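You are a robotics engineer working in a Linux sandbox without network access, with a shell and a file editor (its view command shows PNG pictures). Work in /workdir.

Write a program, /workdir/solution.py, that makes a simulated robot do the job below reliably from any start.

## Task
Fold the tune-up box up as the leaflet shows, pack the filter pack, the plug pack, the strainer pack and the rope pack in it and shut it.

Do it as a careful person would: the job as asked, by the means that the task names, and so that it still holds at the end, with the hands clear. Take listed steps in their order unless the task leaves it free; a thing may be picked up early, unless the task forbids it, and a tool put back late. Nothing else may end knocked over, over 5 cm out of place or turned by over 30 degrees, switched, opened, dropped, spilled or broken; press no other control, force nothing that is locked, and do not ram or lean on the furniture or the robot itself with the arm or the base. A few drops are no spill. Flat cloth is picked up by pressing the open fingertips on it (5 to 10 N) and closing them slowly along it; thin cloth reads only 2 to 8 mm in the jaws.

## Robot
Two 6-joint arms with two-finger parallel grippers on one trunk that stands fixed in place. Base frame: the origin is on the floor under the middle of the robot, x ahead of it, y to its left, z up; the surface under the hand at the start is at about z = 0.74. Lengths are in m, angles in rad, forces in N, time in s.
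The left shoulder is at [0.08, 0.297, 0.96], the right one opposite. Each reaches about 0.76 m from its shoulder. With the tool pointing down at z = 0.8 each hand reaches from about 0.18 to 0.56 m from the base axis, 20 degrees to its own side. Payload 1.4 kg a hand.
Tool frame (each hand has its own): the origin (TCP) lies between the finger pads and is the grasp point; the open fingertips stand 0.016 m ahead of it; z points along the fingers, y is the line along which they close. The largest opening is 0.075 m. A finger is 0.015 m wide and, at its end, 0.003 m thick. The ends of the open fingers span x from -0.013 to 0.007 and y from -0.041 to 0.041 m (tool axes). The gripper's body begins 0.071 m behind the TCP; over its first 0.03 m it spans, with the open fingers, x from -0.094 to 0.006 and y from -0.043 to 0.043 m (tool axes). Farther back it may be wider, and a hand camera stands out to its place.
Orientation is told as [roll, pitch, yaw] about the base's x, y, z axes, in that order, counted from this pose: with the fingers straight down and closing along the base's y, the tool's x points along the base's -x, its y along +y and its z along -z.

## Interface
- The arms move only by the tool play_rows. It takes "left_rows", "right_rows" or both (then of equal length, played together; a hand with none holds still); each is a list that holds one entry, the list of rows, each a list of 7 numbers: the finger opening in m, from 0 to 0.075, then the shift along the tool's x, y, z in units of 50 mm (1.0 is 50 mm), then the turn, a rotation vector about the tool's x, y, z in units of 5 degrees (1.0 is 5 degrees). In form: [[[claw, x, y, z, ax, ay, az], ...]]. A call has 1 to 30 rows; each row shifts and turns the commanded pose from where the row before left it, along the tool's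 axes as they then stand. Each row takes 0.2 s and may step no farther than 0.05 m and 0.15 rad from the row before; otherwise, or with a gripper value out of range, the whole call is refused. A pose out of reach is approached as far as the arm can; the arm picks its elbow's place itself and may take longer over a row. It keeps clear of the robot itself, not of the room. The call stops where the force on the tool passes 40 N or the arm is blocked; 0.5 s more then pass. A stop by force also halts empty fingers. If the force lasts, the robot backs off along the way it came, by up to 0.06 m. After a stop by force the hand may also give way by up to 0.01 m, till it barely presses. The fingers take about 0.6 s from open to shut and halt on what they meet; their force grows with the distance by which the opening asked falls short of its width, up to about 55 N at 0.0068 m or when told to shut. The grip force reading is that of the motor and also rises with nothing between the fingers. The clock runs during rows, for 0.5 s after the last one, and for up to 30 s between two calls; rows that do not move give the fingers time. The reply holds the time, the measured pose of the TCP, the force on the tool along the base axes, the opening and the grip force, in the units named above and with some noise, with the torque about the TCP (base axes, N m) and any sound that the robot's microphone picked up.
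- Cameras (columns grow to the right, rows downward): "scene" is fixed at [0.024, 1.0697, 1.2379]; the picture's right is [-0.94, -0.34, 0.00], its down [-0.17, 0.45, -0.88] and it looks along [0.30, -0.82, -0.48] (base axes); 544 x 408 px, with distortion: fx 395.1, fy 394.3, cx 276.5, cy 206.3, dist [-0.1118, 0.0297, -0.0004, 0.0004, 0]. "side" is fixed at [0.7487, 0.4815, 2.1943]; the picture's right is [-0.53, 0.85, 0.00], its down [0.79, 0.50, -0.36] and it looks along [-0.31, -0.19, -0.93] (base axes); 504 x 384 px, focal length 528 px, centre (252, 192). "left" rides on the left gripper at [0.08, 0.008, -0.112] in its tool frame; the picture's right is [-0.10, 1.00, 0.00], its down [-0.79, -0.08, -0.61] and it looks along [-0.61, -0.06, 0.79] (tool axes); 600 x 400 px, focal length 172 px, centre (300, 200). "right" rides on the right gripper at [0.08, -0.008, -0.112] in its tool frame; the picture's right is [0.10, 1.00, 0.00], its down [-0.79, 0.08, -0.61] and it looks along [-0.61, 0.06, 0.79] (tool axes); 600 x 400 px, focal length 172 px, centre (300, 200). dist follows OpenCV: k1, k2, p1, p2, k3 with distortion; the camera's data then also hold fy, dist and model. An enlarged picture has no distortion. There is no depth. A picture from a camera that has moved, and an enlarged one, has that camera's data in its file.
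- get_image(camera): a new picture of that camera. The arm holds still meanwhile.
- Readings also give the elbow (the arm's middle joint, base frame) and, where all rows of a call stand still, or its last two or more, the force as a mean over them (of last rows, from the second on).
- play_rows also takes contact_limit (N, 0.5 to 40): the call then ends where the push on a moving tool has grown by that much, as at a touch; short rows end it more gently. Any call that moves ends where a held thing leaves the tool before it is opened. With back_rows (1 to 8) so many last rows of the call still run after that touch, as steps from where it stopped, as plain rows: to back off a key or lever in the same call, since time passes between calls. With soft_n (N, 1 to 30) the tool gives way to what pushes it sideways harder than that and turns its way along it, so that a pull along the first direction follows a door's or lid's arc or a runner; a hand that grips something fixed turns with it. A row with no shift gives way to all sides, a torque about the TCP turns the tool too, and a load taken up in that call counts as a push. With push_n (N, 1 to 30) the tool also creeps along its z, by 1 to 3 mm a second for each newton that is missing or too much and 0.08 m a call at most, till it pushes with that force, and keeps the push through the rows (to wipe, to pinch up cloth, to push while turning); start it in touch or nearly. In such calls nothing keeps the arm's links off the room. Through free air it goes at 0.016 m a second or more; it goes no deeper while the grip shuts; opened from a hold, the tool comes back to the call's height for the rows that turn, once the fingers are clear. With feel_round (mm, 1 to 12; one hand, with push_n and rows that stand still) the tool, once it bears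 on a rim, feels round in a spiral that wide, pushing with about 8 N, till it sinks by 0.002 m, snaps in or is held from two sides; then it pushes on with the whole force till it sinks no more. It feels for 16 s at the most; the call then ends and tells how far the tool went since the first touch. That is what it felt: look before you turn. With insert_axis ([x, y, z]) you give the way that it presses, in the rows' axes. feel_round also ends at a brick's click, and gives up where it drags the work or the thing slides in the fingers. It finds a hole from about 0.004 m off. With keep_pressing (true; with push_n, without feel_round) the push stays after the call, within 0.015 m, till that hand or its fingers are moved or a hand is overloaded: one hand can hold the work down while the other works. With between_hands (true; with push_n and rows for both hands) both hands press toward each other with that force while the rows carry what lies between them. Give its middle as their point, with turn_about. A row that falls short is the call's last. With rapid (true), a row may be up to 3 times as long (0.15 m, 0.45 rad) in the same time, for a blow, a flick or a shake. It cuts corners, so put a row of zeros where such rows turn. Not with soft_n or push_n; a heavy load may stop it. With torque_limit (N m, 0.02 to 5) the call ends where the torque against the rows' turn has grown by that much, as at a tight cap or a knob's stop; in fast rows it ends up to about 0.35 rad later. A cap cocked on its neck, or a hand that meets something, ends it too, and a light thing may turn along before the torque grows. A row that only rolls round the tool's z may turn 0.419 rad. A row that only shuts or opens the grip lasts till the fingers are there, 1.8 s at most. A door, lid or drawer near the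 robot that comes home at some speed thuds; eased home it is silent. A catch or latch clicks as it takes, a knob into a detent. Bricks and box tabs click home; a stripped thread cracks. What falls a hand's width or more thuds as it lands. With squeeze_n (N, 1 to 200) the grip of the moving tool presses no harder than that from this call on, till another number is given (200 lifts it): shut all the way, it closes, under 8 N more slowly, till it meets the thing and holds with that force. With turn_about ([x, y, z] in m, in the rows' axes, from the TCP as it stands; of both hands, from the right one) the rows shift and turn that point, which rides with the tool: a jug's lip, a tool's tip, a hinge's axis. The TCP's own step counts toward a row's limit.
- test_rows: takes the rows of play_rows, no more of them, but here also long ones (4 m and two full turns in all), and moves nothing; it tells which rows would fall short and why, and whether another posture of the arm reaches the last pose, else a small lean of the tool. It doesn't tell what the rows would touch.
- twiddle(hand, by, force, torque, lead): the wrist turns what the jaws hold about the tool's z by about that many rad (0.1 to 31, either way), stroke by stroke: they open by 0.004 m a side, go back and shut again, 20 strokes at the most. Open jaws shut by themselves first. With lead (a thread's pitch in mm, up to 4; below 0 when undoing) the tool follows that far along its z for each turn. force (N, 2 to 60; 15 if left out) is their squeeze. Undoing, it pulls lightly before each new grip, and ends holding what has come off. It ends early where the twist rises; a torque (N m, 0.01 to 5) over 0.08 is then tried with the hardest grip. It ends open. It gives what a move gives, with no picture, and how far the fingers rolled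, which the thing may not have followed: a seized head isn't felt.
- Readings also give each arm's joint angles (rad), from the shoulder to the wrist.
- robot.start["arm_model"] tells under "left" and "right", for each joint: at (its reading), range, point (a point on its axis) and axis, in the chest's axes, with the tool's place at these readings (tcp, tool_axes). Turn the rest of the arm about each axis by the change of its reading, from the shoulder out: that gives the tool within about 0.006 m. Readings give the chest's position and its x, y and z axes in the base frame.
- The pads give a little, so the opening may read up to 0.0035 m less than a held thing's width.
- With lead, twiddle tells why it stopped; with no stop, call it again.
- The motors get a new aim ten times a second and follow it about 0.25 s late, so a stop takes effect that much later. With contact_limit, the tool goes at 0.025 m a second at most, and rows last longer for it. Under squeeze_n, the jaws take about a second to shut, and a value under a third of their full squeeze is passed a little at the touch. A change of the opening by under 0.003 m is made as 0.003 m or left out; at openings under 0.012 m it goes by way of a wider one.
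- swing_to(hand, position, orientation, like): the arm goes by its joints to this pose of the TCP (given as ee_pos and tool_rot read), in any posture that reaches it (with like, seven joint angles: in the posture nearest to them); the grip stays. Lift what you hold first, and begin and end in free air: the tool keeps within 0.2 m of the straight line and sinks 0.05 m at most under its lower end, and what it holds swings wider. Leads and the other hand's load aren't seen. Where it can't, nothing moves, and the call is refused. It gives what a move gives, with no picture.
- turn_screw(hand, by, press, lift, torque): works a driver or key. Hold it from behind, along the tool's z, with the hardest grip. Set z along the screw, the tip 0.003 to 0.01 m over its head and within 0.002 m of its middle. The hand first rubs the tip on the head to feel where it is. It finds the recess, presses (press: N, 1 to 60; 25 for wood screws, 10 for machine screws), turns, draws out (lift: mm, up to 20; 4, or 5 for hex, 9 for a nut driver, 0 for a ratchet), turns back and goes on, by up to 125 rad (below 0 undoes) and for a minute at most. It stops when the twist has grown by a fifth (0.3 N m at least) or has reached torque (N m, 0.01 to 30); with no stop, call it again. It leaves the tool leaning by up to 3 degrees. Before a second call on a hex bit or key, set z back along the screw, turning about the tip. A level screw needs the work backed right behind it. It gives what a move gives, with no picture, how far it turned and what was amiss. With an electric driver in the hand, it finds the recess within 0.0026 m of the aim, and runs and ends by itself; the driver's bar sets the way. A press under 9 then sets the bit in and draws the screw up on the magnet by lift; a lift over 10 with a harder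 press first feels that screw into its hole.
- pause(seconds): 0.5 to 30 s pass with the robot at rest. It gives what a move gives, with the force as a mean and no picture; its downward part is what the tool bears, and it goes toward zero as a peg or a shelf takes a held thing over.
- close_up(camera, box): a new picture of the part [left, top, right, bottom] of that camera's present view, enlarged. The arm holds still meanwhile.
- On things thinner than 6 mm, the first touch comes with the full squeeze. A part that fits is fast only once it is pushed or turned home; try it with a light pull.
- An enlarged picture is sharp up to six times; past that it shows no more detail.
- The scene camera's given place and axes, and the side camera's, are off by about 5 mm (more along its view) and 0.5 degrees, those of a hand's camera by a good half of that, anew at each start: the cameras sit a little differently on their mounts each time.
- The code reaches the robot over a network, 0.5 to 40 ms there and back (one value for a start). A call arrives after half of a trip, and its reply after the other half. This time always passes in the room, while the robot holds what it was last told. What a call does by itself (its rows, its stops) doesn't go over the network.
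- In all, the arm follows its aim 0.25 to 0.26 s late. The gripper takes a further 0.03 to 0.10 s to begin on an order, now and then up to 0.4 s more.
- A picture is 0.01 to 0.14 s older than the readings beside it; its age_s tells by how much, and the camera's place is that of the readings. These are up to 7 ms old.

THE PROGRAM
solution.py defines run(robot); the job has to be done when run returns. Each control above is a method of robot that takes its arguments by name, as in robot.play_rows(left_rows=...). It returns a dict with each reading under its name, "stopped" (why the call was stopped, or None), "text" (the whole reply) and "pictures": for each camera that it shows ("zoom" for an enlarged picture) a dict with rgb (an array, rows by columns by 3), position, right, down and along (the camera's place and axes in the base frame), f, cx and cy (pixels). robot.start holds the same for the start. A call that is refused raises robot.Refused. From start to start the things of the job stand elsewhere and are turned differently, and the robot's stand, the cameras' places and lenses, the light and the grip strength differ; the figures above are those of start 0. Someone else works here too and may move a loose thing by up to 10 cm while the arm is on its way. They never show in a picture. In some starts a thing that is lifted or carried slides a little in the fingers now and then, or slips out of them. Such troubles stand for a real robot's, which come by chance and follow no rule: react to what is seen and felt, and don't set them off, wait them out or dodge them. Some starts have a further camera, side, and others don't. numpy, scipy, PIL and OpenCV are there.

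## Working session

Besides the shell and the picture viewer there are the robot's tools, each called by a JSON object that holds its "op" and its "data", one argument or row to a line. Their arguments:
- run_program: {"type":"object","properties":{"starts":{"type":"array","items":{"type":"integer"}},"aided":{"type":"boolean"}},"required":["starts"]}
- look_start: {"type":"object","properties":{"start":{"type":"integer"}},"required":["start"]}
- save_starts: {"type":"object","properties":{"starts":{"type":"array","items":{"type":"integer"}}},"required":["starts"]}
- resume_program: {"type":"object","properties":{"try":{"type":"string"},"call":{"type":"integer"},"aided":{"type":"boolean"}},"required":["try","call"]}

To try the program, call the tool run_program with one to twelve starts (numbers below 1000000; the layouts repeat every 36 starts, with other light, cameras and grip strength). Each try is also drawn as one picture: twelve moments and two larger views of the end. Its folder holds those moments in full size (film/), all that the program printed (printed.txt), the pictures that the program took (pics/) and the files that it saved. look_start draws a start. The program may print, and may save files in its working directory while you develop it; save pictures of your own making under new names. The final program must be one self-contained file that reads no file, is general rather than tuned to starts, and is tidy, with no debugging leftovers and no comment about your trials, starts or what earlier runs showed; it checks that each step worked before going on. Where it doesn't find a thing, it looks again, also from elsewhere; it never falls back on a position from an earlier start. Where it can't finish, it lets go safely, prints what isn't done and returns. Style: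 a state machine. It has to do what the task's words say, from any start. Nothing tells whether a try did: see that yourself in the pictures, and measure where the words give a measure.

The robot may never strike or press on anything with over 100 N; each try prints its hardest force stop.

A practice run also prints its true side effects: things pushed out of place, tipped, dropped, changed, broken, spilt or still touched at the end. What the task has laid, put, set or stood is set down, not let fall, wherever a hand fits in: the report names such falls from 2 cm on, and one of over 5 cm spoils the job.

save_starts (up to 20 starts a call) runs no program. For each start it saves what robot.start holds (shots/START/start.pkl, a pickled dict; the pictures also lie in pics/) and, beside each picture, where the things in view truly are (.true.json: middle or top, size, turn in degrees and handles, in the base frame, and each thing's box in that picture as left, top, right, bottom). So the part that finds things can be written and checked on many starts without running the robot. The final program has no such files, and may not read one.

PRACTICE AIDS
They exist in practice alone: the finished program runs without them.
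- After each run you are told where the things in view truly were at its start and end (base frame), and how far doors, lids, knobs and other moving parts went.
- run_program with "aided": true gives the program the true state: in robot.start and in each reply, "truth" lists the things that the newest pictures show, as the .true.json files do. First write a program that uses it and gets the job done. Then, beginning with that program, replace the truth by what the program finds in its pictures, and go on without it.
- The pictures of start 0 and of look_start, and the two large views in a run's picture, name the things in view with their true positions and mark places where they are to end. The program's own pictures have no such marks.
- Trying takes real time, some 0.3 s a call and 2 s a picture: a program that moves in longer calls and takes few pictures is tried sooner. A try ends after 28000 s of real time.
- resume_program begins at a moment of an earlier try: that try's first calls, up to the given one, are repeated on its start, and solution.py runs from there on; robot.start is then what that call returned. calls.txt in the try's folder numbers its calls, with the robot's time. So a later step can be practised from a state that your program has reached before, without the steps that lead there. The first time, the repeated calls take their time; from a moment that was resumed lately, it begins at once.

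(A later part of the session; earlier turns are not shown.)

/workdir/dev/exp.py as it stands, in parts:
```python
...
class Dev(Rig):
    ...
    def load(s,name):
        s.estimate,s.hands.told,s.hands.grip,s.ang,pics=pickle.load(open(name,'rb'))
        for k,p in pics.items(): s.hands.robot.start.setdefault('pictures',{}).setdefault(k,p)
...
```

```bash
cd /workdir; cat src/c_box.py src/d_see.py src/e_rig.py
```

```text
from b_arm import *


# ---------------------------------------------------------------- the box

CARD = 3.0
TABLE_Z = 740.0


def mirrored(outline):
    return [(-u, v) for u, v in outline[::-1]]


def symmetric(half):
    return half + mirrored(half)


def build_panels():
    """Panel name -> (parent, point on its crease, crease axis, outline), in the flat blank.

    The origin lies on the table under the middle of the floor; the lid is toward +v.
    """
    ear = [(100, 83.5), (148, 83.5), (148, 124), (138, 143.2), (100, 143.2)]
    wing = [(92.5, 146.3), (100, 148), (110, 154.3), (120, 164), (129, 179), (137.2, 195.3), (137.2, 278.7),
            (92.5, 295.6)]
    panels = {
        "floor": (None, (0, 0), X, symmetric([(96.5, -86.6), (96.5, 86.6)])),
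        "front": ("floor", (0, -86.6), -X, symmetric([(98, -140), (98, -86.6)])),
        "ridge": ("front", (0, -139.7), -X, symmetric([(94.3, -146.4), (94.5, -140)])),
        "inner": ("ridge", (0, -146.4), -X, symmetric([(36, -198), (38, -201), (68, -201), (70, -198),
                                                       (91, -198), (94.3, -146.4)])),
        "back": ("floor", (0, 86.6), X, symmetric([(96.5, 86.6), (96.5, 140)])),
        "lid": ("back", (0, 139.7), X, symmetric([(92.5, 140), (92.5, 302.7)])),
        "flap": ("lid", (0, 302.3), X, symmetric([(87, 302.7), (76, 347.5)])),
    }
    for name, s in (("near", -1), ("far", 1)):
        def place(outline, s=s):
            return outline if s > 0 else mirrored(outline)
        panels[name + " side"] = ("floor", (s * 96.5, 0), -s * Y,
                                  place([(96.5, -83.5), (149.7, -83.5), (149.7, 83.5), (96.5, 83.5)]))
        panels[name + " front ear"] = (name + " side", (0, -83.2), -X, place([(u, -v) for u, v in ear[::-1]]))
        panels[name + " back ear"] = (name + " side", (0, 83.2), X, place(ear))
        panels[name + " wing"] = ("lid", (s * 92.5, 0), -s * Y, place(wing))
    return {name: (parent, np.array([*point, CARD / 2]), axis, np.array(outline, float))
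            for name, (parent, point, axis, outline) in panels.items()}


PANELS = build_panels()
CREASES = [name for name in PANELS if name != "floor"]


def panel_frames(angles):
    """Where each panel of the flat blank goes under the given crease angles."""
    frames = {"floor": np.eye(4)}
    for name in CREASES:
        parent, point, axis, _ = PANELS[name]
        frames[name] = frames[parent] @ turn_about(point, axis, angles.get(name, 0.0))
    return frames


class View:
    """A picture with its camera; the pose's columns are right, down and along."""

    def __init__(self, name, picture):
        self.name = name
        self.rgb = np.asarray(picture["rgb"])
        R = Rotation.from_matrix(np.column_stack([picture[k] for k in ("right", "down", "along")])).as_matrix()
        self.given = self.pose = frame(R, 1000 * np.asarray(picture["position"], float))
        self.f = np.array([picture["f"], picture.get("fy", picture["f"])], float)
        self.centre = np.array([picture["cx"], picture["cy"]], float) - 0.5
        self.size = self.rgb.shape[1::-1]
        if picture.get("dist") is not None:
            K = np.array([[self.f[0], 0, self.centre[0]], [0, self.f[1], self.centre[1]], [0, 0, 1]])
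            self.rgb = cv2.undistort(self.rgb, K, np.asarray(picture["dist"], float))

    def project(self, points, pose=None):
        c = apply(inv(self.pose if pose is None else pose), points)
        return self.centre + self.f * c[..., :2] / np.maximum(c[..., 2:], 1.0)

    def rays(self, pixels):
        xy = (np.asarray(pixels, float) - self.centre) / self.f
        return np.concatenate([xy, np.ones_like(xy[..., :1])], -1) @ self.pose[:3, :3].T

    def on_level(self, pixels, z):
        d = self.rays(pixels)
        return self.pose[:3, 3] + d * ((z - self.pose[2, 3]) / d[..., 2:])

    def holds(self, pixels, border=0.0):
        return np.all((pixels >= border) & (pixels <= np.array(self.size) - 1 - border), axis=-1)
from c_box import *


# ---------------------------------------------------------------- seeing

def card_likeness(rgb):
    """0 to 1 for each pixel: how much its colour is that of brown card, whatever the shade."""
    c = cv2.GaussianBlur(rgb.astype(np.float32), (0, 0), 0.7) + 2
    warmth = np.log(c[..., 0] / c[..., 2])
    tint = np.log(c[..., 0] / c[..., 1]) - 0.42 * warmth
    return (np.clip((warmth - 0.25) / 0.2, 0, 1) * np.clip((1.25 - warmth) / 0.15, 0, 1)
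            * np.clip((0.18 - abs(tint)) / 0.06, 0, 1) * np.clip((c[..., 0] - 25) / 20, 0, 1))


def sample(image, pixels):
    p = np.asarray(pixels, np.float32)
    return cv2.remap(image, p[..., 0], p[..., 1], cv2.INTER_LINEAR, borderMode=cv2.BORDER_REPLICATE)


def silhouette(view, parts):
    """Mask of the convex pieces (base frame) in a picture."""
    mask = np.zeros(view.size[::-1], np.uint8)
    for part in parts:
        depth = apply(inv(view.pose), part)[:, 2] - 25
        ahead, behind = depth > 0, depth <= 0
        if not ahead.any():
            continue
        s = (depth[ahead, None] / (depth[ahead, None] - depth[None, behind]))[..., None]
        cuts = (part[ahead, None] * (1 - s) + part[None, behind] * s).reshape(-1, 3)
        pixels = np.clip(view.project(np.vstack([part[ahead], cuts])), -2e4, 2e4)
        cv2.fillConvexPoly(mask, cv2.convexHull(np.round(pixels).astype(np.int32)), 1)
    return mask


def build_edge_samples():
    """Points along the panels' outlines, with panel number, direction along and direction outward."""
    rows = []
    for i, (_, _, _, outline) in enumerate(PANELS.values()):
        after = np.roll(outline, -1, 0)
        turn = np.sign(np.sum(outline[:, 0] * after[:, 1] - outline[:, 1] * after[:, 0]))
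        for a, b in zip(outline, after):
            length = np.linalg.norm(b - a)
            count, t = int(length / 6), (b - a) / length
            rows += [[i, *(a + (k + 0.5) / count * (b - a)), CARD / 2, *t, 0, turn * t[1], -turn * t[0], 0]
                     for k in range(count)]
    rows = np.array(rows)
    return rows[:, 0].astype(int), rows[:, 1:4], rows[:, 4:7], rows[:, 7:]


EDGE_PANEL, EDGE_POINT, EDGE_ALONG, EDGE_OUT = build_edge_samples()


def panel_slabs(frames):
    return [apply(frames[name], np.vstack([np.c_[outline, np.full(len(outline), z)] for z in (0, CARD)]))
            for name, (_, _, _, outline) in PANELS.items()]


def outline_in(view, frames):
    """The points of the box's outer contour: panel numbers, places, pixels and outward directions."""
    stack = np.array([frames[name] for name in PANELS])[EDGE_PANEL]
    R = stack[:, :3, :3]
    middle = np.einsum("nij,nj->ni", R, EDGE_POINT) + stack[:, :3, 3]
    along, out = np.einsum("nij,nj->ni", R, EDGE_ALONG), np.einsum("nij,nj->ni", R, EDGE_OUT)
    across = np.cross(middle - view.pose[:3, 3], along)
    across *= np.sign(np.sum(across * out, 1))[:, None] / (np.linalg.norm(across, axis=1)[:, None] + 1e-9)
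    points = middle + R[:, :, 2] * (CARD / 2 * np.sign(np.sum(across * R[:, :, 2], 1)))[:, None]
    pixels = view.project(points)
    tangent = view.project(points + along) - pixels
    normal = np.c_[tangent[:, 1], -tangent[:, 0]] / (np.linalg.norm(tangent, axis=1)[:, None] + 1e-9)
    normal *= np.sign(np.sum((view.project(points + across) - pixels) * normal, 1))[:, None]
    box = silhouette(view, panel_slabs(frames)).astype(np.float32)
    beyond = sample(box, pixels[:, None] + np.array([2.5, 4.0])[None, :, None] * normal[:, None]).max(1)
    keep = view.holds(pixels, 4) & (apply(inv(view.pose), points)[:, 2] > 40) & (beyond < 0.3)
    return EDGE_PANEL[keep], points[keep], pixels[keep], normal[keep]


def find_card_edges(view, pixels, normals, reach, hidden):
    """Offsets along the normals to where the card ends, and whether such an edge was found."""
    s = np.arange(-np.ceil(reach.max()) - 4, np.ceil(reach.max()) + 4.01, 0.5)
    line = pixels[:, None] + s[None, :, None] * normals[:, None]
    step = ndimage.correlate1d(sample(view.card, line), np.r_[np.ones(6), 0, -np.ones(6)] / 6, mode="nearest")
    slope = -ndimage.gaussian_filter1d(sample(view.warm, line), 1.5, order=1)
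    usable = (step > 0.45) & (abs(s) <= reach[:, None]) & (sample(hidden, line) < 0.1) & view.holds(line, 2)
    score = np.where(usable, slope, 0) * np.exp(-0.5 * (s / reach[:, None]) ** 2)
    i, n = np.clip(score.argmax(1), 1, len(s) - 2), np.arange(len(pixels))
    a, b, c = slope[n, i - 1], slope[n, i], slope[n, i + 1]
    return s[i] + 0.5 * np.clip(0.5 * (a - c) / (a - 2 * b + c - 1e-9), -1, 1), score[n, i] > 0.6


class Estimate:
    """Kalman filter over the errors of arms and cameras, the box's place and its crease angles."""

    SLACK = np.array([0.8] * 3 + [0.2] * 3)

    def __init__(self):
        spreads = {"place": [1.0, 1.0, 0.2], "creases": [0.2] * len(CREASES)}
        for hand in HANDS:
            spreads[hand, "arm"] = [3.0] * 6 + [12.0] * 3 + [2.0] * 15 + [3.0] * 3
            spreads[hand, "mount"] = [3.5] * 3 + [0.35] * 3
            spreads[hand, "slack"] = list(self.SLACK)
        for camera in ("scene", "side"):
            spreads[camera] = [8.0, 8.0, 12.0] + [0.7] * 3
        ends = np.cumsum([len(s) for s in spreads.values()])
        self.part = {key: np.arange(end - len(s), end) for (key, s), end in zip(spreads.items(), ends)}
        self.P = np.diag(np.concatenate(list(spreads.values())) ** 2)
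        self.x = np.zeros(ends[-1])
        self.last_joints = {}

    def loosen(self, index, spread, value=None):
        """Forgets what was known about some of the state."""
        self.P[index, :] = self.P[:, index] = 0
        self.P[index, index] = np.square(spread)
        if value is not None:
            self.x[index] = value

    def crease_index(self, name):
        return self.part["creases"][CREASES.index(name)]

    def box(self, x=None):
        return planar(*(self.x if x is None else x)[self.part["place"]], TABLE_Z)

    def angles(self, x=None):
        return dict(zip(CREASES, (self.x if x is None else x)[self.part["creases"]]))

    def frames(self, x=None):
        box = self.box(x)
        return {name: box @ F for name, F in panel_frames(self.angles(x)).items()}

    @staticmethod
    def nudge(d):
        return frame(from_rotvec(d[3:]), d[:3])

    def tool(self, hand, read, x=None):
        """Where the TCP truly is when it reads as given."""
        x = self.x if x is None else x
        return true_pose(hand, posture(hand, read)[0], x[self.part[hand, "arm"]]) @ self.nudge(
            x[self.part[hand, "slack"]])

    def reading(self, hand, true):
        """What the TCP has to read to be truly at a pose."""
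        read = true
        for _ in range(4):
            read = read @ inv(self.tool(hand, read)) @ true
        return read

    def camera(self, view, x=None):
        x = self.x if x is None else x
        if view.name not in HANDS:
            return view.given @ self.nudge(x[self.part[view.name]])
        mount = camera_mount(view.name)
        return self.tool(view.name, view.given @ inv(mount), x) @ mount @ self.nudge(x[self.part[view.name, "mount"]])

    def arm_moved(self, hand, read):
        """The play in the joints is the less known the farther the arm has gone since its last picture."""
        q = posture(hand, read)[0]
        kept = math.exp(-np.abs(q - self.last_joints.get(hand, q)).max() / 20)
        index = self.part[hand, "slack"]
        self.x[index] *= kept
        self.P[index, :] *= kept
        self.P[:, index] *= kept
        self.P[index, index] += (1 - kept ** 2) * self.SLACK ** 2
        self.last_joints[hand] = q

    def _jacobian(self, view, x, panels, points, normals):
        """How far each contour point moves along its normal, per unit of each state variable."""
        pose, eps = self.camera(view, x), 0.01
        J = np.zeros((len(points), len(x)))
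        pixels = view.project(points, pose)
        keys = [(view.name, k) for k in ("arm", "mount", "slack")] if view.name in HANDS else [view.name]
        for j in np.concatenate([self.part[k] for k in keys]):
            moved = self.camera(view, x + eps * (np.arange(len(x)) == j))
            J[:, j] = np.sum((view.project(points, moved) - pixels) * normals, 1) / eps
        back = np.array([inv(F) for F in self.frames(x).values()])
        for j in np.concatenate([self.part["place"], self.part["creases"]]):
            change = (np.array(list(self.frames(x + eps * (np.arange(len(x)) == j)).values())) @ back)[panels]
            moved = np.einsum("nij,nj->ni", change[:, :3, :3], points) + change[:, :3, 3]
            J[:, j] = np.sum((view.project(moved, pose) - pixels) * normals, 1) / eps
        return J

    def _solve(self, x, J, offsets, weights):
        """One Kalman update, linearised at x."""
        information = np.linalg.inv(self.P) + J.T @ (J * weights[:, None])
        P = np.linalg.inv(information)
        return self.x + P @ (J.T @ (weights * (offsets + J @ (x - self.x)))), P

    def fit(self, views, least=0.55):
        """Takes in the box's contour from pictures; returns the share of it that was found in place."""
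        x, P = self.x.copy(), self.P
        for widest in (30, 20, 12, 8, 5, 3, 2.5):
            J, offsets, found, reach = [], [], [], []
            for view in views:
                view.pose = self.camera(view, x)
                panels, points, pixels, normals = outline_in(view, self.frames(x))
                clear = sample(view.hidden, pixels[:, None])[:, 0] < 0.1 if len(pixels) else np.zeros(0, bool)
                if clear.sum() < 5:
                    continue
                J.append(self._jacobian(view, x, panels[clear], points[clear], normals[clear]))
                reach.append(np.clip(3 * np.sqrt(np.sum(J[-1] @ self.P * J[-1], 1)), 2.5, widest))
                edges = find_card_edges(view, pixels[clear], normals[clear], reach[-1], view.hidden)
                offsets.append(edges[0])
                found.append(edges[1])
            if not J:
                return 0.0
            J, offsets, found, reach = (np.concatenate(a) for a in (J, offsets, found, reach))
            start, rest = x, offsets
            for scale in (1.0, 0.5, 0.25, 0.15):
                weights = found / (1 + (rest / np.maximum(scale * reach, 0.7)) ** 2) ** 2
                x, P = self._solve(start, J, offsets, weights)
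                rest = offsets - J @ (x - start)
        share = float(np.mean(found & (abs(rest) < 1.2)))
        if share >= least and found.sum() >= 20:
            self.x, self.P = x, P
        for view in views:
            view.pose = self.camera(view)
        return share

    def fit_fingertips(self, view, gap):
        """Ties a hand camera to its fingers, from a close picture of the open fingertips over card."""
        hand = view.name
        index = self.part[hand, "mount"]
        tips = np.array([(6.3, s * (gap / 2 + 1.3), 15.3) for s in (-1, 1)])

        def predict(d):
            return view.project(tips, camera_mount(hand) @ self.nudge(d)).ravel()

        seen, scale = [], view.f[0] / 172
        for u, v in predict(self.x[index]).reshape(2, 2):
            left, top = int(u - 14 * scale), int(v - 14 * scale)
            if left < 0 or top < 0:
                return False
            red = cv2.GaussianBlur(view.rgb[top:int(v + 14 * scale), left:int(u + 14 * scale), 0], (0, 0), 1.0)
            labels, _ = ndimage.label(red < 0.5 * (np.percentile(red, 3) + np.percentile(red, 65)))
            bottom = labels[-1][labels[-1] > 0]
            if not bottom.size:
                return False
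            rows, columns = np.nonzero(labels == np.bincount(bottom).argmax())
            near = rows <= rows.min() + 0.8 * scale
            if rows.min() == 0 or np.ptp(columns[near]) > 5 * scale:
                return False
            seen += [left + columns[near].mean(), top + rows.min() - 0.5]
        J = np.zeros((4, len(self.x)))
        base = predict(self.x[index])
        J[:, index] = np.column_stack([(predict(self.x[index] + 0.01 * e) - base) / 0.01 for e in np.eye(6)])
        self.x, self.P = self._solve(self.x, J, np.array(seen) - base, np.full(4, 1 / (0.25 * scale) ** 2))
        return True
from d_see import *


# ---------------------------------------------------------------- hands and eyes together

def other(hand):
    return HANDS[hand == "left"]


class Rig:
    """Moves the hands in true coordinates and keeps the estimate up to date."""

    def __init__(self, robot):
        self.hands = Hands(robot)
        self.estimate = Estimate()

    def where(self, hand):
        return self.estimate.tool(hand, self.hands.pose(hand))

    def aimed(self, hand):
        return self.estimate.tool(hand, self.hands.told[hand])

    def move(self, paths, **options):
        return self.hands.move({h: [self.estimate.reading(h, T) for T in path] for h, path in paths.items()},
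                               **options)

    def go(self, hand, *poses, grip=None, **options):
        return self.move({hand: poses}, grip=None if grip is None else {hand: grip}, **options)

    def swing(self, hand, T):
        return self.hands.swing(hand, self.estimate.reading(hand, T))

    def robot_parts(self, without_camera_of=None):
        parts = [cuboid((-110, 130), (-410, 410), (835, 905)), rod((0, 0, 300), (0, 0, 840), 75)]
        for hand in HANDS:
            T = self.where(hand)
            own = gripper_parts(hand, self.hands.gap(hand))
            parts += [apply(T, p) for p in (own[:-2] if hand == without_camera_of else own)] + arm_parts(hand, T)
        return parts

    def prepare(self, camera, picture):
        view = View(camera, picture)
        if camera in HANDS:
            self.estimate.arm_moved(camera, view.given @ inv(camera_mount(camera)))
        view.pose = self.estimate.camera(view)
        view.card = card_likeness(view.rgb)
        view.warm = view.rgb[..., 0].astype(np.float32) - view.rgb[..., 2]
        grow = 2 * int(np.clip(view.f[0] / 130, 5, 14)) + 1
        view.hidden = cv2.dilate(silhouette(view, self.robot_parts(camera)),
                                 np.ones((grow, grow), np.uint8)).astype(np.float32)
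        return view

    def view(self, camera, around=None):
        """A new picture; enlarged to hold the given points, if any."""
        if around is None:
            return self.prepare(camera, self.hands.picture(camera))
        whole = View(camera, self.hands.robot.start["pictures"][camera])
        pose = self.estimate.camera(whole) if camera not in HANDS else self.where(camera) @ camera_mount(camera)
        pixels = whole.project(around, pose)
        low = np.clip(pixels.min(0), 0, np.array(whole.size) - 40)
        high = np.clip(pixels.max(0), low + 39, whole.size)
        return self.prepare(camera, self.hands.picture(camera, [*low, *high]))
```

```bash
cd /workdir; cat dev/exp.py dev/util.py solution.py
```

```text
import sys; sys.path.insert(0,'/workdir/src'); sys.path.insert(0,'/workdir/dev')
from e_rig import *
from util import draw,sheet,true_box
import pickle,os,copy
from scipy.spatial import ConvexHull
np.set_printoptions(precision=1,suppress=True,linewidth=200)
NAMES={'left side':'near side','right side':'far side','left front ear':'near front ear','right front ear':'far front ear','left back ear':'near back ear','right back ear':'far back ear','front wall':'front','wall top':'ridge','inner wall':'inner','back wall':'back','lid':'lid','lid flap':'flap','left lid wing':'near wing','right lid wing':'far wing'}
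SHORT={'near side':'nS','far side':'fS','near front ear':'nFE','far front ear':'fFE','near back ear':'nBE','far back ear':'fBE','front':'F','ridge':'R','inner':'I','back':'B','lid':'L','flap':'T','near wing':'nW','far wing':'fW'}
def true_angles(reply):
    return {NAMES[t['name'][12:]]:t['now'] for t in reply.get('truth',[]) if t['name'][12:] in NAMES}
def tbox(reply):
    for t in reply.get('truth',[]):
        if t['name']=='tune-up box': return t
def fmt(a): return ' '.join(f'{SHORT[k]}={a[k]:.0f}' for k in CREASES if k in a and abs(a[k])>.5)
class Dev(Rig):
    def __init__(s,robot):
        if 'left_ee_pos' not in robot.start: robot.start=robot.pause(seconds=0.5)
        super().__init__(robot); s.shots=[]; s.ang={}; s.ang.update(true_angles(robot.start))
    def log(s,tag,*hands):
        r=s.hands.reply; a=true_angles(r); s.ang.update(a); b=tbox(r); out=f"{tag} t={r['time']} {fmt(a)}"
        if b: out+=f" box={np.round(np.array(b['centre'])*1e3).astype(int).tolist()},{b['yaw']:.0f},{b['tilt']}"
        for h in hands:
            T=inv(s.estimate.box())@s.where(h); Bx=s.estimate.box()[:3,:3]
            out+=f" | {h[0]} tip={apply(T,(1,0,TIP))} F={Bx.T@s.hands.force(h)} g={s.hands.gap(h):.1f}"
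        if r['stopped']: out+=' STOP '+r['stopped'][:70]
        for k in r:
            if 'sound' in k or 'heard' in k: out+=f' {k}={r[k]}'
        print(out)
    def shot(s,tag,cams=('scene',),centre=(0,0,40),r=170):
        for c in cams:
            v=s.view(c,None if c in HANDS else apply(s.estimate.box(),np.array(centre)+cuboid((-r,r),(-r,r),(-r*.3,r*.5))))
            s.ang.update(true_angles(s.hands.seen))
            im=cv2.resize(v.rgb[:,:,::-1],(544,408)); cv2.putText(im,tag,(3,18),0,.6,(0,0,255),2); s.shots.append(im)
        sheet(s.shots[-12:],'sheet.png',3)
    def sync(s):
        b=tbox(s.hands.reply) or tbox(s.hands.seen)
        s.estimate.x[s.estimate.part['place']]=[b['centre'][0]*1e3,b['centre'][1]*1e3,b['yaw']]
        for k,v in s.ang.items(): s.estimate.x[s.estimate.crease_index(k)]=v
    def save(s,name): pickle.dump((s.estimate,s.hands.told,s.hands.grip,s.ang,{k:dict(p) for k,p in s.hands.robot.start['pictures'].items()}),open(name,'wb'))
    def load(s,name):
        s.estimate,s.hands.told,s.hands.grip,s.ang,pics=pickle.load(open(name,'rb'))
        for k,p in pics.items(): s.hands.robot.start.setdefault('pictures',{}).setdefault(k,p)
def lean(yaw,pitch=0,roll=0): return rot(Z,yaw)@rot(Y,-pitch)@rot(X,roll)@TOOL_DOWN
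def home(hand): s=side_of(hand); return frame(lean(0),(250,s*400,930))
def calibrate(R):
    E=R.estimate; R.sync(); c=E.box()[:3,3]
    for hand in HANDS:
        s=side_of(hand); R.swing(other(hand),home(other(hand)))
        for i,(dx,dy,z,yaw,pitch,roll) in enumerate([(-60,0,880,-20,0,0),(0,-50,800,-40,20,0),(0,-50,800,-40,45,0),(0,0,800,-90,30,0),(-30,0,800,-40,10,35),(-30,0,800,-40,10,-35),(-60,60,800,30,0,0),(-100,0,800,-120,0,0)]):
            T=frame(lean(s*yaw,pitch,s*roll),(c[0]+dx,c[1]+s*dy,z))
            if posture(hand,T)[1]<3 or not R.swing(hand,T): continue
            b=R.where(hand); sh=E.fit([R.view(hand)]); print(hand,i,round(sh,2),R.where(hand)[:3,3]-b[:3,3])
        R.swing(hand,frame(lean(-s*40),(c[0],c[1]+10,785)))
        v=R.view(hand,apply(R.where(hand),cuboid((-12,25),(-60,60),(16,)))); print(E.fit_fingertips(v,R.hands.gap(hand)),E.x[E.part[hand,'mount']])
        print(E.fit([R.view(hand)]))
        R.swing(hand,home(hand))
    for c in ('scene','side'):
        print(c,E.fit([R.view(c,np.vstack(panel_slabs(E.frames())))]),E.x[E.part[c]])

def press(R,hand,Rb,uv,z=CARD,force=12,grip=0):
    B=R.estimate.box(); T=lambda h:B@tip_pose(Rb,(*uv,z+h))
    R.go(hand,T(25),grip=grip); R.go(hand,T(5),speed=60)
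    R.go(hand,T(-8),speed=15,contact_limit=3); R.log('touch',hand)
    if force: R.go(hand,shift(0,0,-force/2.5)@R.aimed(hand),speed=20); R.log('press',hand)

def tips(R,hand,T):
    E=R.estimate
    print('swing',R.swing(hand,T))
    v=R.view(hand,apply(R.where(hand),cuboid((-12,25),(-60,60),(16,)))); print(E.fit_fingertips(v,R.hands.gap(hand)),E.x[E.part[hand,'mount']])
    print(E.fit([R.view(hand)]))
def refit(R,hand):
    b=R.where(hand); sh=R.estimate.fit([R.view(hand)]); print('refit',hand,round(sh,2),R.where(hand)[:3,3]-b[:3,3])
def touch(R,hand,Rb,uv,z,force=6,tip=(0,0,TIP),grip=0):
    """returns the height at which the surface was felt"""
    B=R.estimate.box(); T=lambda h:B@tip_pose(Rb,(*uv,h),tip)
    R.go(hand,T(z+12),grip=grip,speed=80); h=z-3
    for i in range(6):
        R.go(hand,T(h),speed=25,settle=2); f=R.hands.force(hand)[2]; m=apply(inv(B)@R.where(hand),tip)[2]
        if f>4 and m-h>2: break
        h-=3
    s=m+0.15*f; print(f'touch {hand} expected {z} felt {s:.1f} F={f}')
    R.go(hand,T(s-force/1.7),speed=25,settle=2)
    return s
import sys,pickle,json,glob; sys.path.insert(0,'/workdir/src')
from d_see import *
def draw(view,B,angles={},pose=None,im=None,col=(0,255,0),k=1):
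    if im is None: im=cv2.resize(view.rgb[:,:,::-1],None,fx=k,fy=k,interpolation=cv2.INTER_CUBIC)
    F=panel_frames(angles)
    for n,(pa,pt,ax,o) in PANELS.items():
        P=apply(B@F[n],np.c_[o,np.full(len(o),CARD)])
        for a,b in zip(P,np.roll(P,-1,0)):
            S=np.linspace(a,b,8); c=apply(inv(view.pose if pose is None else pose),S); S=S[c[:,2]>20]
            if len(S)>1: cv2.polylines(im,[np.round(((view.project(S,pose)+.5)*k-.5)*16).astype(np.int32)],False,col,1,cv2.LINE_AA,4)
    return im
def sheet(ims,path,cols=3,size=None):
    size=size or ims[0].shape[1::-1]
    ims=[cv2.resize(i,size,interpolation=cv2.INTER_AREA if i.shape[1]>size[0] else cv2.INTER_CUBIC) for i in ims]
    while len(ims)%cols: ims.append(ims[0]*0)
    cv2.imwrite(path,np.vstack([np.hstack(ims[i:i+cols]) for i in range(0,len(ims),cols)]))
def true_box(th):
    b=th['tune-up box']; return planar(b['centre'][0]*1e3,b['centre'][1]*1e3,b['yaw'],TABLE_Z)
import sys; sys.path.insert(0,'/workdir/dev')
from exp import *
import re
def test(R,hand,*Ts):
    H=R.hands; tr=[H.told[hand],*Ts]
    return H.robot.test_rows(**{hand+'_rows':[[H._row(hand,a,b) for a,b in zip(tr,tr[1:])]]})['text']
def run(robot):
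    R=Dev(robot); H=R.hands; rng=np.random.default_rng(0); out=[]
    H.swing('right',frame(lean(40),(260,-330,860)))
    for k,(Lp,g) in enumerate([(None,75),((-40,0,0),75),((-40,35,0),0),((-130,0,-30),0),((50,0,30),75),((-90,30,0),0),((0,20,20),0)]):
        L=home('left') if Lp is None else frame(lean(*Lp),(400,30,790))
        print(H.swing('left',L)); H.set_grip('left',g); H.set_grip('right',g); L=H.pose('left'); n=0
        while n<(130 if Lp is None else 70):
            d=rot(Z,rng.uniform(-100,190))@X; tilt=rng.uniform(0,55)
            Rr=rot(np.cross(Z,d),-tilt)@lean(rng.uniform(-70,155))
            if Lp is None:
                y=rng.uniform(-330,120); z=rng.uniform(755,1000); A=frame(Rr,(380,y,z)); Bp=frame(Rr,(100,y,z))
            else:
                p=L[:3,3]+rng.normal(0,1,3)*(40,10,20)+(0,0,rng.uniform(0,100)); A=frame(Rr,p+rot(Z,rng.uniform(-140,-70))@X*270); Bp=frame(Rr,p)
            if posture('right',A)[1]<5 or posture('right',blend(A,Bp,.5))[1]<3: continue
            t=test(R,'right',A,Bp); n+=1; out.append((k,g,L,A,Bp,t))
    pickle.dump(out,open('/workdir/dev/probes.pkl','wb'))
```

View /workdir/start0/pics/000_scene.png

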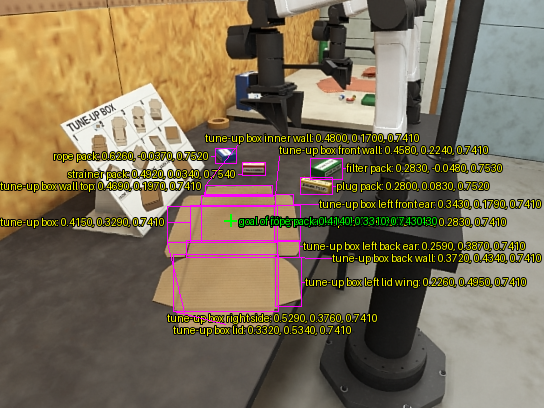

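```bash
cd /workdir; ls view | head -50; ls shots/21 shots/21/pics; cat shots/21/pics/000_scene.true.json | python3 -c "
import json,sys
d=json.load(sys.stdin)
for t in (d if isinstance(d,list) else d.get('things',d)): print(t)" | cut -c1-330
```

```text
m1.png
rect.png
shots/21:
pics
start.pkl

shots/21/pics:
000_left.json
000_left.png
000_left.true.json
000_right.json
000_right.png
000_right.true.json
000_scene.json
000_scene.png
000_scene.true.json
000_side.json
000_side.png
000_side.true.json
{'name': 'tune-up box', 'centre': [0.462, 0.039, 0.741], 'size': [0.193, 0.173, 0.003], 'yaw': -1.0, 'tilt': 0, 'foot_top_z': [0.74, 0.743], 'box': [222, 214, 349, 273]}
{'name': 'filter pack', 'centre': [0.372, -0.276, 0.753], 'size': [0.1, 0.052, 0.026], 'yaw': 173.0, 'tilt': 0, 'foot_top_z': [0.74, 0.766], 'box': [365, 184, 413, 209]}
{'name': 'tune-up box inside', 'top': [0.462, 0.041, 0.743], 'size': [0.166, 0.136], 'yaw': -1.0}
{'name': 'plug pack', 'centre': [0.489, -0.223, 0.752], 'size': [0.088, 0.025, 0.025], 'yaw': 16.0, 'tilt': 0, 'foot_top_z': [0.74, 0.765], 'box': [318, 186, 355, 202]}
{'name': 'strainer pack', 'centre': [0.621, -0.353, 0.754], 'size': [0.07, 0.03, 0.028], 'yaw': 8.0, 'tilt': 0, 'foot_top_z': [0.74, 0.768], 'box': [303, 162, 330, 178]}
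{'name': 'rope pack', 'centre': [0.631, -0.236, 0.752], 'size': [0.066, 0.05, 0.024], 'yaw': -141.0, 'tilt': 0, 'foot_top_z': [0.74, 0.764], 'box': [278, 174, 305, 189]}
{'name': 'tune-up box left side', 'centre': [0.339, 0.042, 0.741], 'moves': 'turns', 'axis': [0.02, 1.0, 0.0], 'pivot': [0.366, 0.041, 0.741], 'now': 0.0, 'shut_open': [90.0, 0.0], 'box': [302, 236, 371, 281]}
{'name': 'tune-up box left front ear', 'centre': [0.337, -0.071, 0.741], 'handles': [[0.347, -0.094, 0.741]], 'moves': 'turns', 'axis': [-1.0, 0.02, 0.0], 'pivot': [0.337, -0.041, 0.741], 'now': -0.0, 'shut_open': [90.0, 0.0], 'box': [350, 226, 379, 243]}
{'name': 'tune-up box left back ear', 'centre': [0.341, 0.154, 0.741], 'handles': [[0.352, 0.177, 0.741]], 'moves': 'turns', 'axis': [1.0, -0.02, 0.0], 'pivot': [0.34, 0.125, 0.741], 'now': 0.0, 'shut_open': [90.0, 0.0], 'box': [284, 271, 328, 295]}
{'name': 'tune-up box front wall', 'centre': [0.46, -0.074, 0.741], 'moves': 'turns', 'axis': [-1.0, 0.02, 0.0], 'pivot': [0.461, -0.047, 0.741], 'now': -0.0, 'shut_open': [90.0, 0.0], 'box': [274, 207, 361, 237]}
{'name': 'tune-up box back wall', 'centre': [0.464, 0.153, 0.741], 'moves': 'turns', 'axis': [1.0, -0.02, 0.0], 'pivot': [0.464, 0.126, 0.741], 'now': -0.0, 'shut_open': [90.0, 0.0], 'box': [202, 243, 302, 286]}
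{'name': 'tune-up box wall top', 'centre': [0.459, -0.104, 0.741], 'moves': 'turns', 'axis': [-1.0, 0.02, 0.0], 'pivot': [0.46, -0.1, 0.741], 'now': -0.0, 'shut_open': [90.0, 0.0], 'box': [288, 206, 360, 226]}
{'name': 'tune-up box left lid wing', 'centre': [0.354, 0.266, 0.741], 'handles': [[0.337, 0.279, 0.741]], 'moves': 'turns', 'axis': [0.02, 1.0, 0.0], 'pivot': [0.374, 0.262, 0.741], 'now': 0.0, 'shut_open': [90.0, 0.0], 'box': [219, 286, 287, 338]}
{'name': 'tune-up box inner wall', 'centre': [0.459, -0.133, 0.741], 'handles': [[0.459, -0.151, 0.741]], 'moves': 'turns', 'axis': [-1.0, 0.02, 0.0], 'pivot': [0.459, -0.107, 0.741], 'now': -0.0, 'shut_open': [90.0, 0.0], 'box': [290, 199, 370, 226]}
{'name': 'tune-up box lid', 'centre': [0.466, 0.261, 0.741], 'moves': 'turns', 'axis': [1.0, -0.02, 0.0], 'pivot': [0.465, 0.179, 0.741], 'now': 0.0, 'shut_open': [90.0, 0.0], 'box': [134, 253, 282, 335]}
{'name': 'tune-up box right side', 'centre': [0.585, 0.037, 0.741], 'moves': 'turns', 'axis': [-0.02, -1.0, 0.0], 'pivot': [0.559, 0.038, 0.741], 'now': 0.0, 'shut_open': [90.0, 0.0], 'box': [204, 210, 271, 243]}
```

```bash
cd /workdir; ls runs/019_start21 runs/020_start21; for r in 019 020; do echo == $r; cut -c1-190 runs/${r}_start21/printed.txt | head -50; done
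```

```text
runs/019_start21:
calls.txt
film
film.png
pics
printed.txt
sheet.png
solution.py

runs/020_start21:
calls.txt
film
film.png
pics
printed.txt
sheet.png
solution.py
== 019
refit right 0.99 [1.4 0.3 1.8]
touch right expected 3 felt 4.3 F=6.8
down t=48.9  box=[462, 40, 742],-1,0 | r tip=[-116.3  -45.7   -0.3] F=[-0.2 -0.5 16.9] g=74.9
[-0.02, 0.68, -0.09]
shut t=54.8  box=[460, 39, 741],-1,0 | r tip=[-120.8  -46.7   -0.5] F=[-0.6  2.6 17.5] g=61.2
7.6 [-0.07, 0.22, -0.06]
roll6 8.0 -0.32 t=56.2 nS=7 box=[461, 39, 741],-1,0 | r tip=[-122.4  -48.     2. ] F=[-4.2 -1.  12.3] g=57.7
roll9 7.2 -0.43 t=56.9 nS=10 box=[461, 39, 741],-1,0 | r tip=[-122.8  -48.4    3.1] F=[-5.4 -0.5 11.4] g=57.7
roll12 0.0 -0.13 t=58.4  box=[461, 39, 742],-1,0 | r tip=[-119.7  -48.3    2.9] F=[-3.3 -1.6  8.4] g=41.6
roll15 0.1 -0.04 t=59.2  box=[460, 39, 741],-2,0 | r tip=[-117.7  -48.3    2.9] F=[-3.9 -3.1  4.9] g=29.0

refit right 0.98 [ 0.3  0.  -0.8]
touch right expected 3 felt 2.4 F=9.3
down t=67.1  box=[459, 39, 741],-2,0 | r tip=[-116.8  -45.6   -2.7] F=[-0.1  0.6 24.6] g=74.5
[0.01, 0.74, -0.08]
shut t=73.0  box=[457, 39, 741],-2,0 | r tip=[-118.8  -47.4   -2.3] F=[-3.8  2.  22.8] g=65.1
14.4 [-0.08, -0.21, -0.01]
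roll6 14.2 -0.6 t=74.5 nS=8 box=[457, 39, 741],-2,0 | r tip=[-119.4  -48.5    0.3] F=[-4.9  0.8 19. ] g=64.8
roll9 14.9 -0.61 t=75.7 nS=12 box=[457, 39, 741],-2,0 | r tip=[-120.6  -49.4    1.6] F=[-4.7  0.2 16.6] g=63.3
roll12 8.5 -0.48 t=76.9 nS=16 box=[457, 39, 741],-2,0 | r tip=[-123.6  -50.3    3.5] F=[-0.4  2.3 14.8] g=57.7
roll15 0.0 -0.13 t=78.7  box=[456, 39, 742],-2,0 | r tip=[-118.4  -49.9    1.2] F=[-2.1 -2.6 10.8] g=30.1

refit right 0.99 [0.3 0.1 0.1]
touch right expected 3 felt 2.2 F=6.6
down t=86.4  box=[455, 39, 741],-2,0 | r tip=[-115.9  -46.1   -2.7] F=[-1.4  1.8 23.9] g=74.5
[-0.04, -0.02, -0.01]
shut t=92.3 nS=2 box=[455, 39, 742],-2,0 | r tip=[-121.6  -47.5   -2. ] F=[-7.1  1.6 24.5] g=56.0
25.3 [-0.18, -0.53, -0.01]
roll6 20.9 -0.52 t=93.8 nS=8 box=[457, 39, 742],-2,0 | r tip=[-123.6  -49.1    0.5] F=[-4.4  1.1 22.7] g=49.3
roll9 21.6 -0.51 t=94.5 nS=11 box=[457, 39, 741],-2,0 | r tip=[-124.2  -49.6    1.6] F=[-4.8 -0.1 18. ] g=49.3
roll12 21.1 -0.49 t=95.2 nS=14 box=[457, 39, 741],-2,0 | r tip=[-124.7  -50.3    2.9] F=[-4.6  0.4 16.9] g=49.3
roll15 16.8 -0.57 t=96.5 nS=19 box=[457, 39, 741],-2,0 | r tip=[-127.3  -51.5    5. ] F=[-4.8  0.2 14.8] g=44.1
roll20 0.0 -0.07 t=97.5 nS=1 box=[460, 39, 743],-2,1 | r tip=[-126.3  -51.2    3.2] F=[-4.6 -3.7  7.6] g=31.8
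nS=1
== 020
refit right 0.99 [3.4 2.2 2.1]
touch right expected 3 felt 3.6 F=4.1
lever 37 t=49.2  box=[462, 40, 741],-1,0 | r tip=[-116.1  -46.2   -1.8] F=[ 0.4  1.4 25.2] g=74.9
lever -30 t=50.3  box=[462, 40, 741],-1,0 | r tip=[-115.4  -47.5   -2.1] F=[-5.6  1.7 22.4] g=74.5
shut t=56.2  box=[462, 39, 741],-1,0 | r tip=[-114.5  -47.2   -2. ] F=[-4.   0.7 22.9] g=71.7
10.8 [-0.03, -0.35, -0.02]
roll5 9.0 -0.8 t=57.1 nS=7 box=[462, 39, 741],-1,0 | r tip=[-115.   -48.6    0.1] F=[-4.8  1.3 21.1] g=71.7
roll10 13.4 -0.86 t=58.6 nS=14 box=[462, 39, 741],-1,0 | r tip=[-115.5  -50.     2.2] F=[-2.9  3.5 23. ] g=71.1
roll15 9.2 -0.77 t=59.5 nS=22 box=[462, 39, 741],-1,0 | r tip=[-116.   -51.     4.6] F=[-2.8  0.  22.2] g=70.3
roll20 0.1 -0.42 t=61.1 nS=8 box=[461, 39, 741],-1,0 | r tip=[-114.9  -51.6    4.5] F=[ 2.6  3.1 18.3] g=53.2
roll25 0.0 -2.06 t=62.6 nS=8 box=[501, 66, 741],-3,0 | r tip=[-47.9  -1.4   5.2] F=[-2.1 -0.3 20. ] g=36.0 STOP stopped in row 3 (right hand): the force on the tool passed its limit 
roll30 0.7 -0.13 t=63.7 nS=8 box=[506, 70, 741],-3,0 | r tip=[-37.5   7.7  10.1] F=[0.5 1.  0.9] g=28.3 STOP stopped in row 3 (right hand): the force on the tool passed its limit 
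nS=8
open t=65.0 nS=8 box=[506, 70, 742],-3,0 | r tip=[-42.2   4.8  14.9] F=[-0.5  0.5 -0.9] g=74.9
up t=66.7 nS=8 box=[506, 70, 742],-3,0 | r tip=[-40.1   6.5  20.8] F=[ 0.8 -0.2  1.6] g=74.9
wait t=77.2 nS=8 box=[506, 70, 742],-3,0
wait t=87.7 nS=8 box=[506, 70, 742],-3,0
wait t=98.2 nS=8 box=[506, 70, 742],-3,0
nS=8
```

```bash
cd /workdir; cat runs/020_start21/solution.py; sed -n 50,70p runs/015_start21/calls.txt | cut -c1-150
```

```text
import sys; sys.path.insert(0,'/workdir/dev')
from exp import *
def run(robot):
    R=Dev(robot); R.load('/workdir/dev/s21a.pkl'); E=R.estimate; B=E.box(); H=R.hands
    R.go('left',shift(0,0,80)@R.aimed('left')); R.swing('left',home('left'))
    R.go('right',shift(0,0,40)@R.aimed('right'),grip=75)
    h='right'; ax=B[:3,1]
    Rf=rot(Y,-2.3)@aim((0,0,-1),-Y)
    s=np.sign(Rf[0,1]); tip=(1,s*39,TIP)
    R.go('right',B@tip_pose(Rf,(-77,-45,40),tip),grip=75); refit(R,'right'); B=E.box()
    z=touch(R,'right',Rf,(-77,-45),3,force=30,tip=tip,grip=75)
    for i in range(4):
        lever=1000*np.dot(H.reply[h+'_wrist_torque'],ax)/H.force(h)[2]; R.log(f'lever {lever:.0f}',h)
        if -30<lever<-8: break
        T=R.aimed(h); R.go(h,turn_about(apply(T,(1,0,TIP)),ax,np.clip((lever+18)/30,-1.5,1.5))@T,settle=2)
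    H.set_grip('right',0,squeeze_n=15); R.log('shut','right'); print(H.reply['right_grip_force'],H.reply['right_wrist_torque'])
    T0=R.aimed('right'); g0=H.gap(h); piv=apply(T0,(1,s*(g0/2+1.5),TIP)); extra=0
    for a in (5,10,15,20,25,30,35,40,45,50,55,60):
        extra+=np.clip((27-H.force(h)[2])/2.5,-3,3)
        R.go('right',shift(0,0,-extra)@turn_about(piv,ax,a)@T0@shift(0,s*(g0-H.gap(h))/2,0),speed=30,turn=15); R.log(f'roll{a} {H.reply["right_grip_force"]} {H.reply["right_wrist_torque"][1]}','right')
        if H.gap("right")<35: break
    R.shot('end',('scene',),centre=(-100,-40,20),r=130); print(fmt(R.ang))
    H.set_grip(h,75,squeeze_n=200); R.log('open',h)
    R.go(h,shift(0,0,20)@R.aimed(h),speed=30); R.go(h,shift(40,0,60)@R.aimed(h)); R.log('up',h)
    for k in range(3):
        H.reply=robot.pause(seconds=10); R.log('wait')
    R.shot('end',('scene',),centre=(-100,-40,20),r=130); print(fmt(R.ang))
    R.save('/workdir/dev/s21c.pkl'); R.hands.reply=robot.pause(seconds=0.5)
50 35.8 s play_rows
51 36.9 s play_rows
52 38.4 s play_rows
53 39.5 s play_rows
54 40.5 s pause
55 41.8 s play_rows
56 41.8 s get_image
57 42.6 s play_rows
58 42.6 s get_image
59 43.3 s play_rows
60 43.3 s get_image
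61 44.3 s play_rows
62 44.3 s get_image
63 45.2 s play_rows
64 45.3 s get_image
65 46.4 s play_rows
66 46.4 s get_image
67 47.6 s play_rows
68 47.6 s get_image
```

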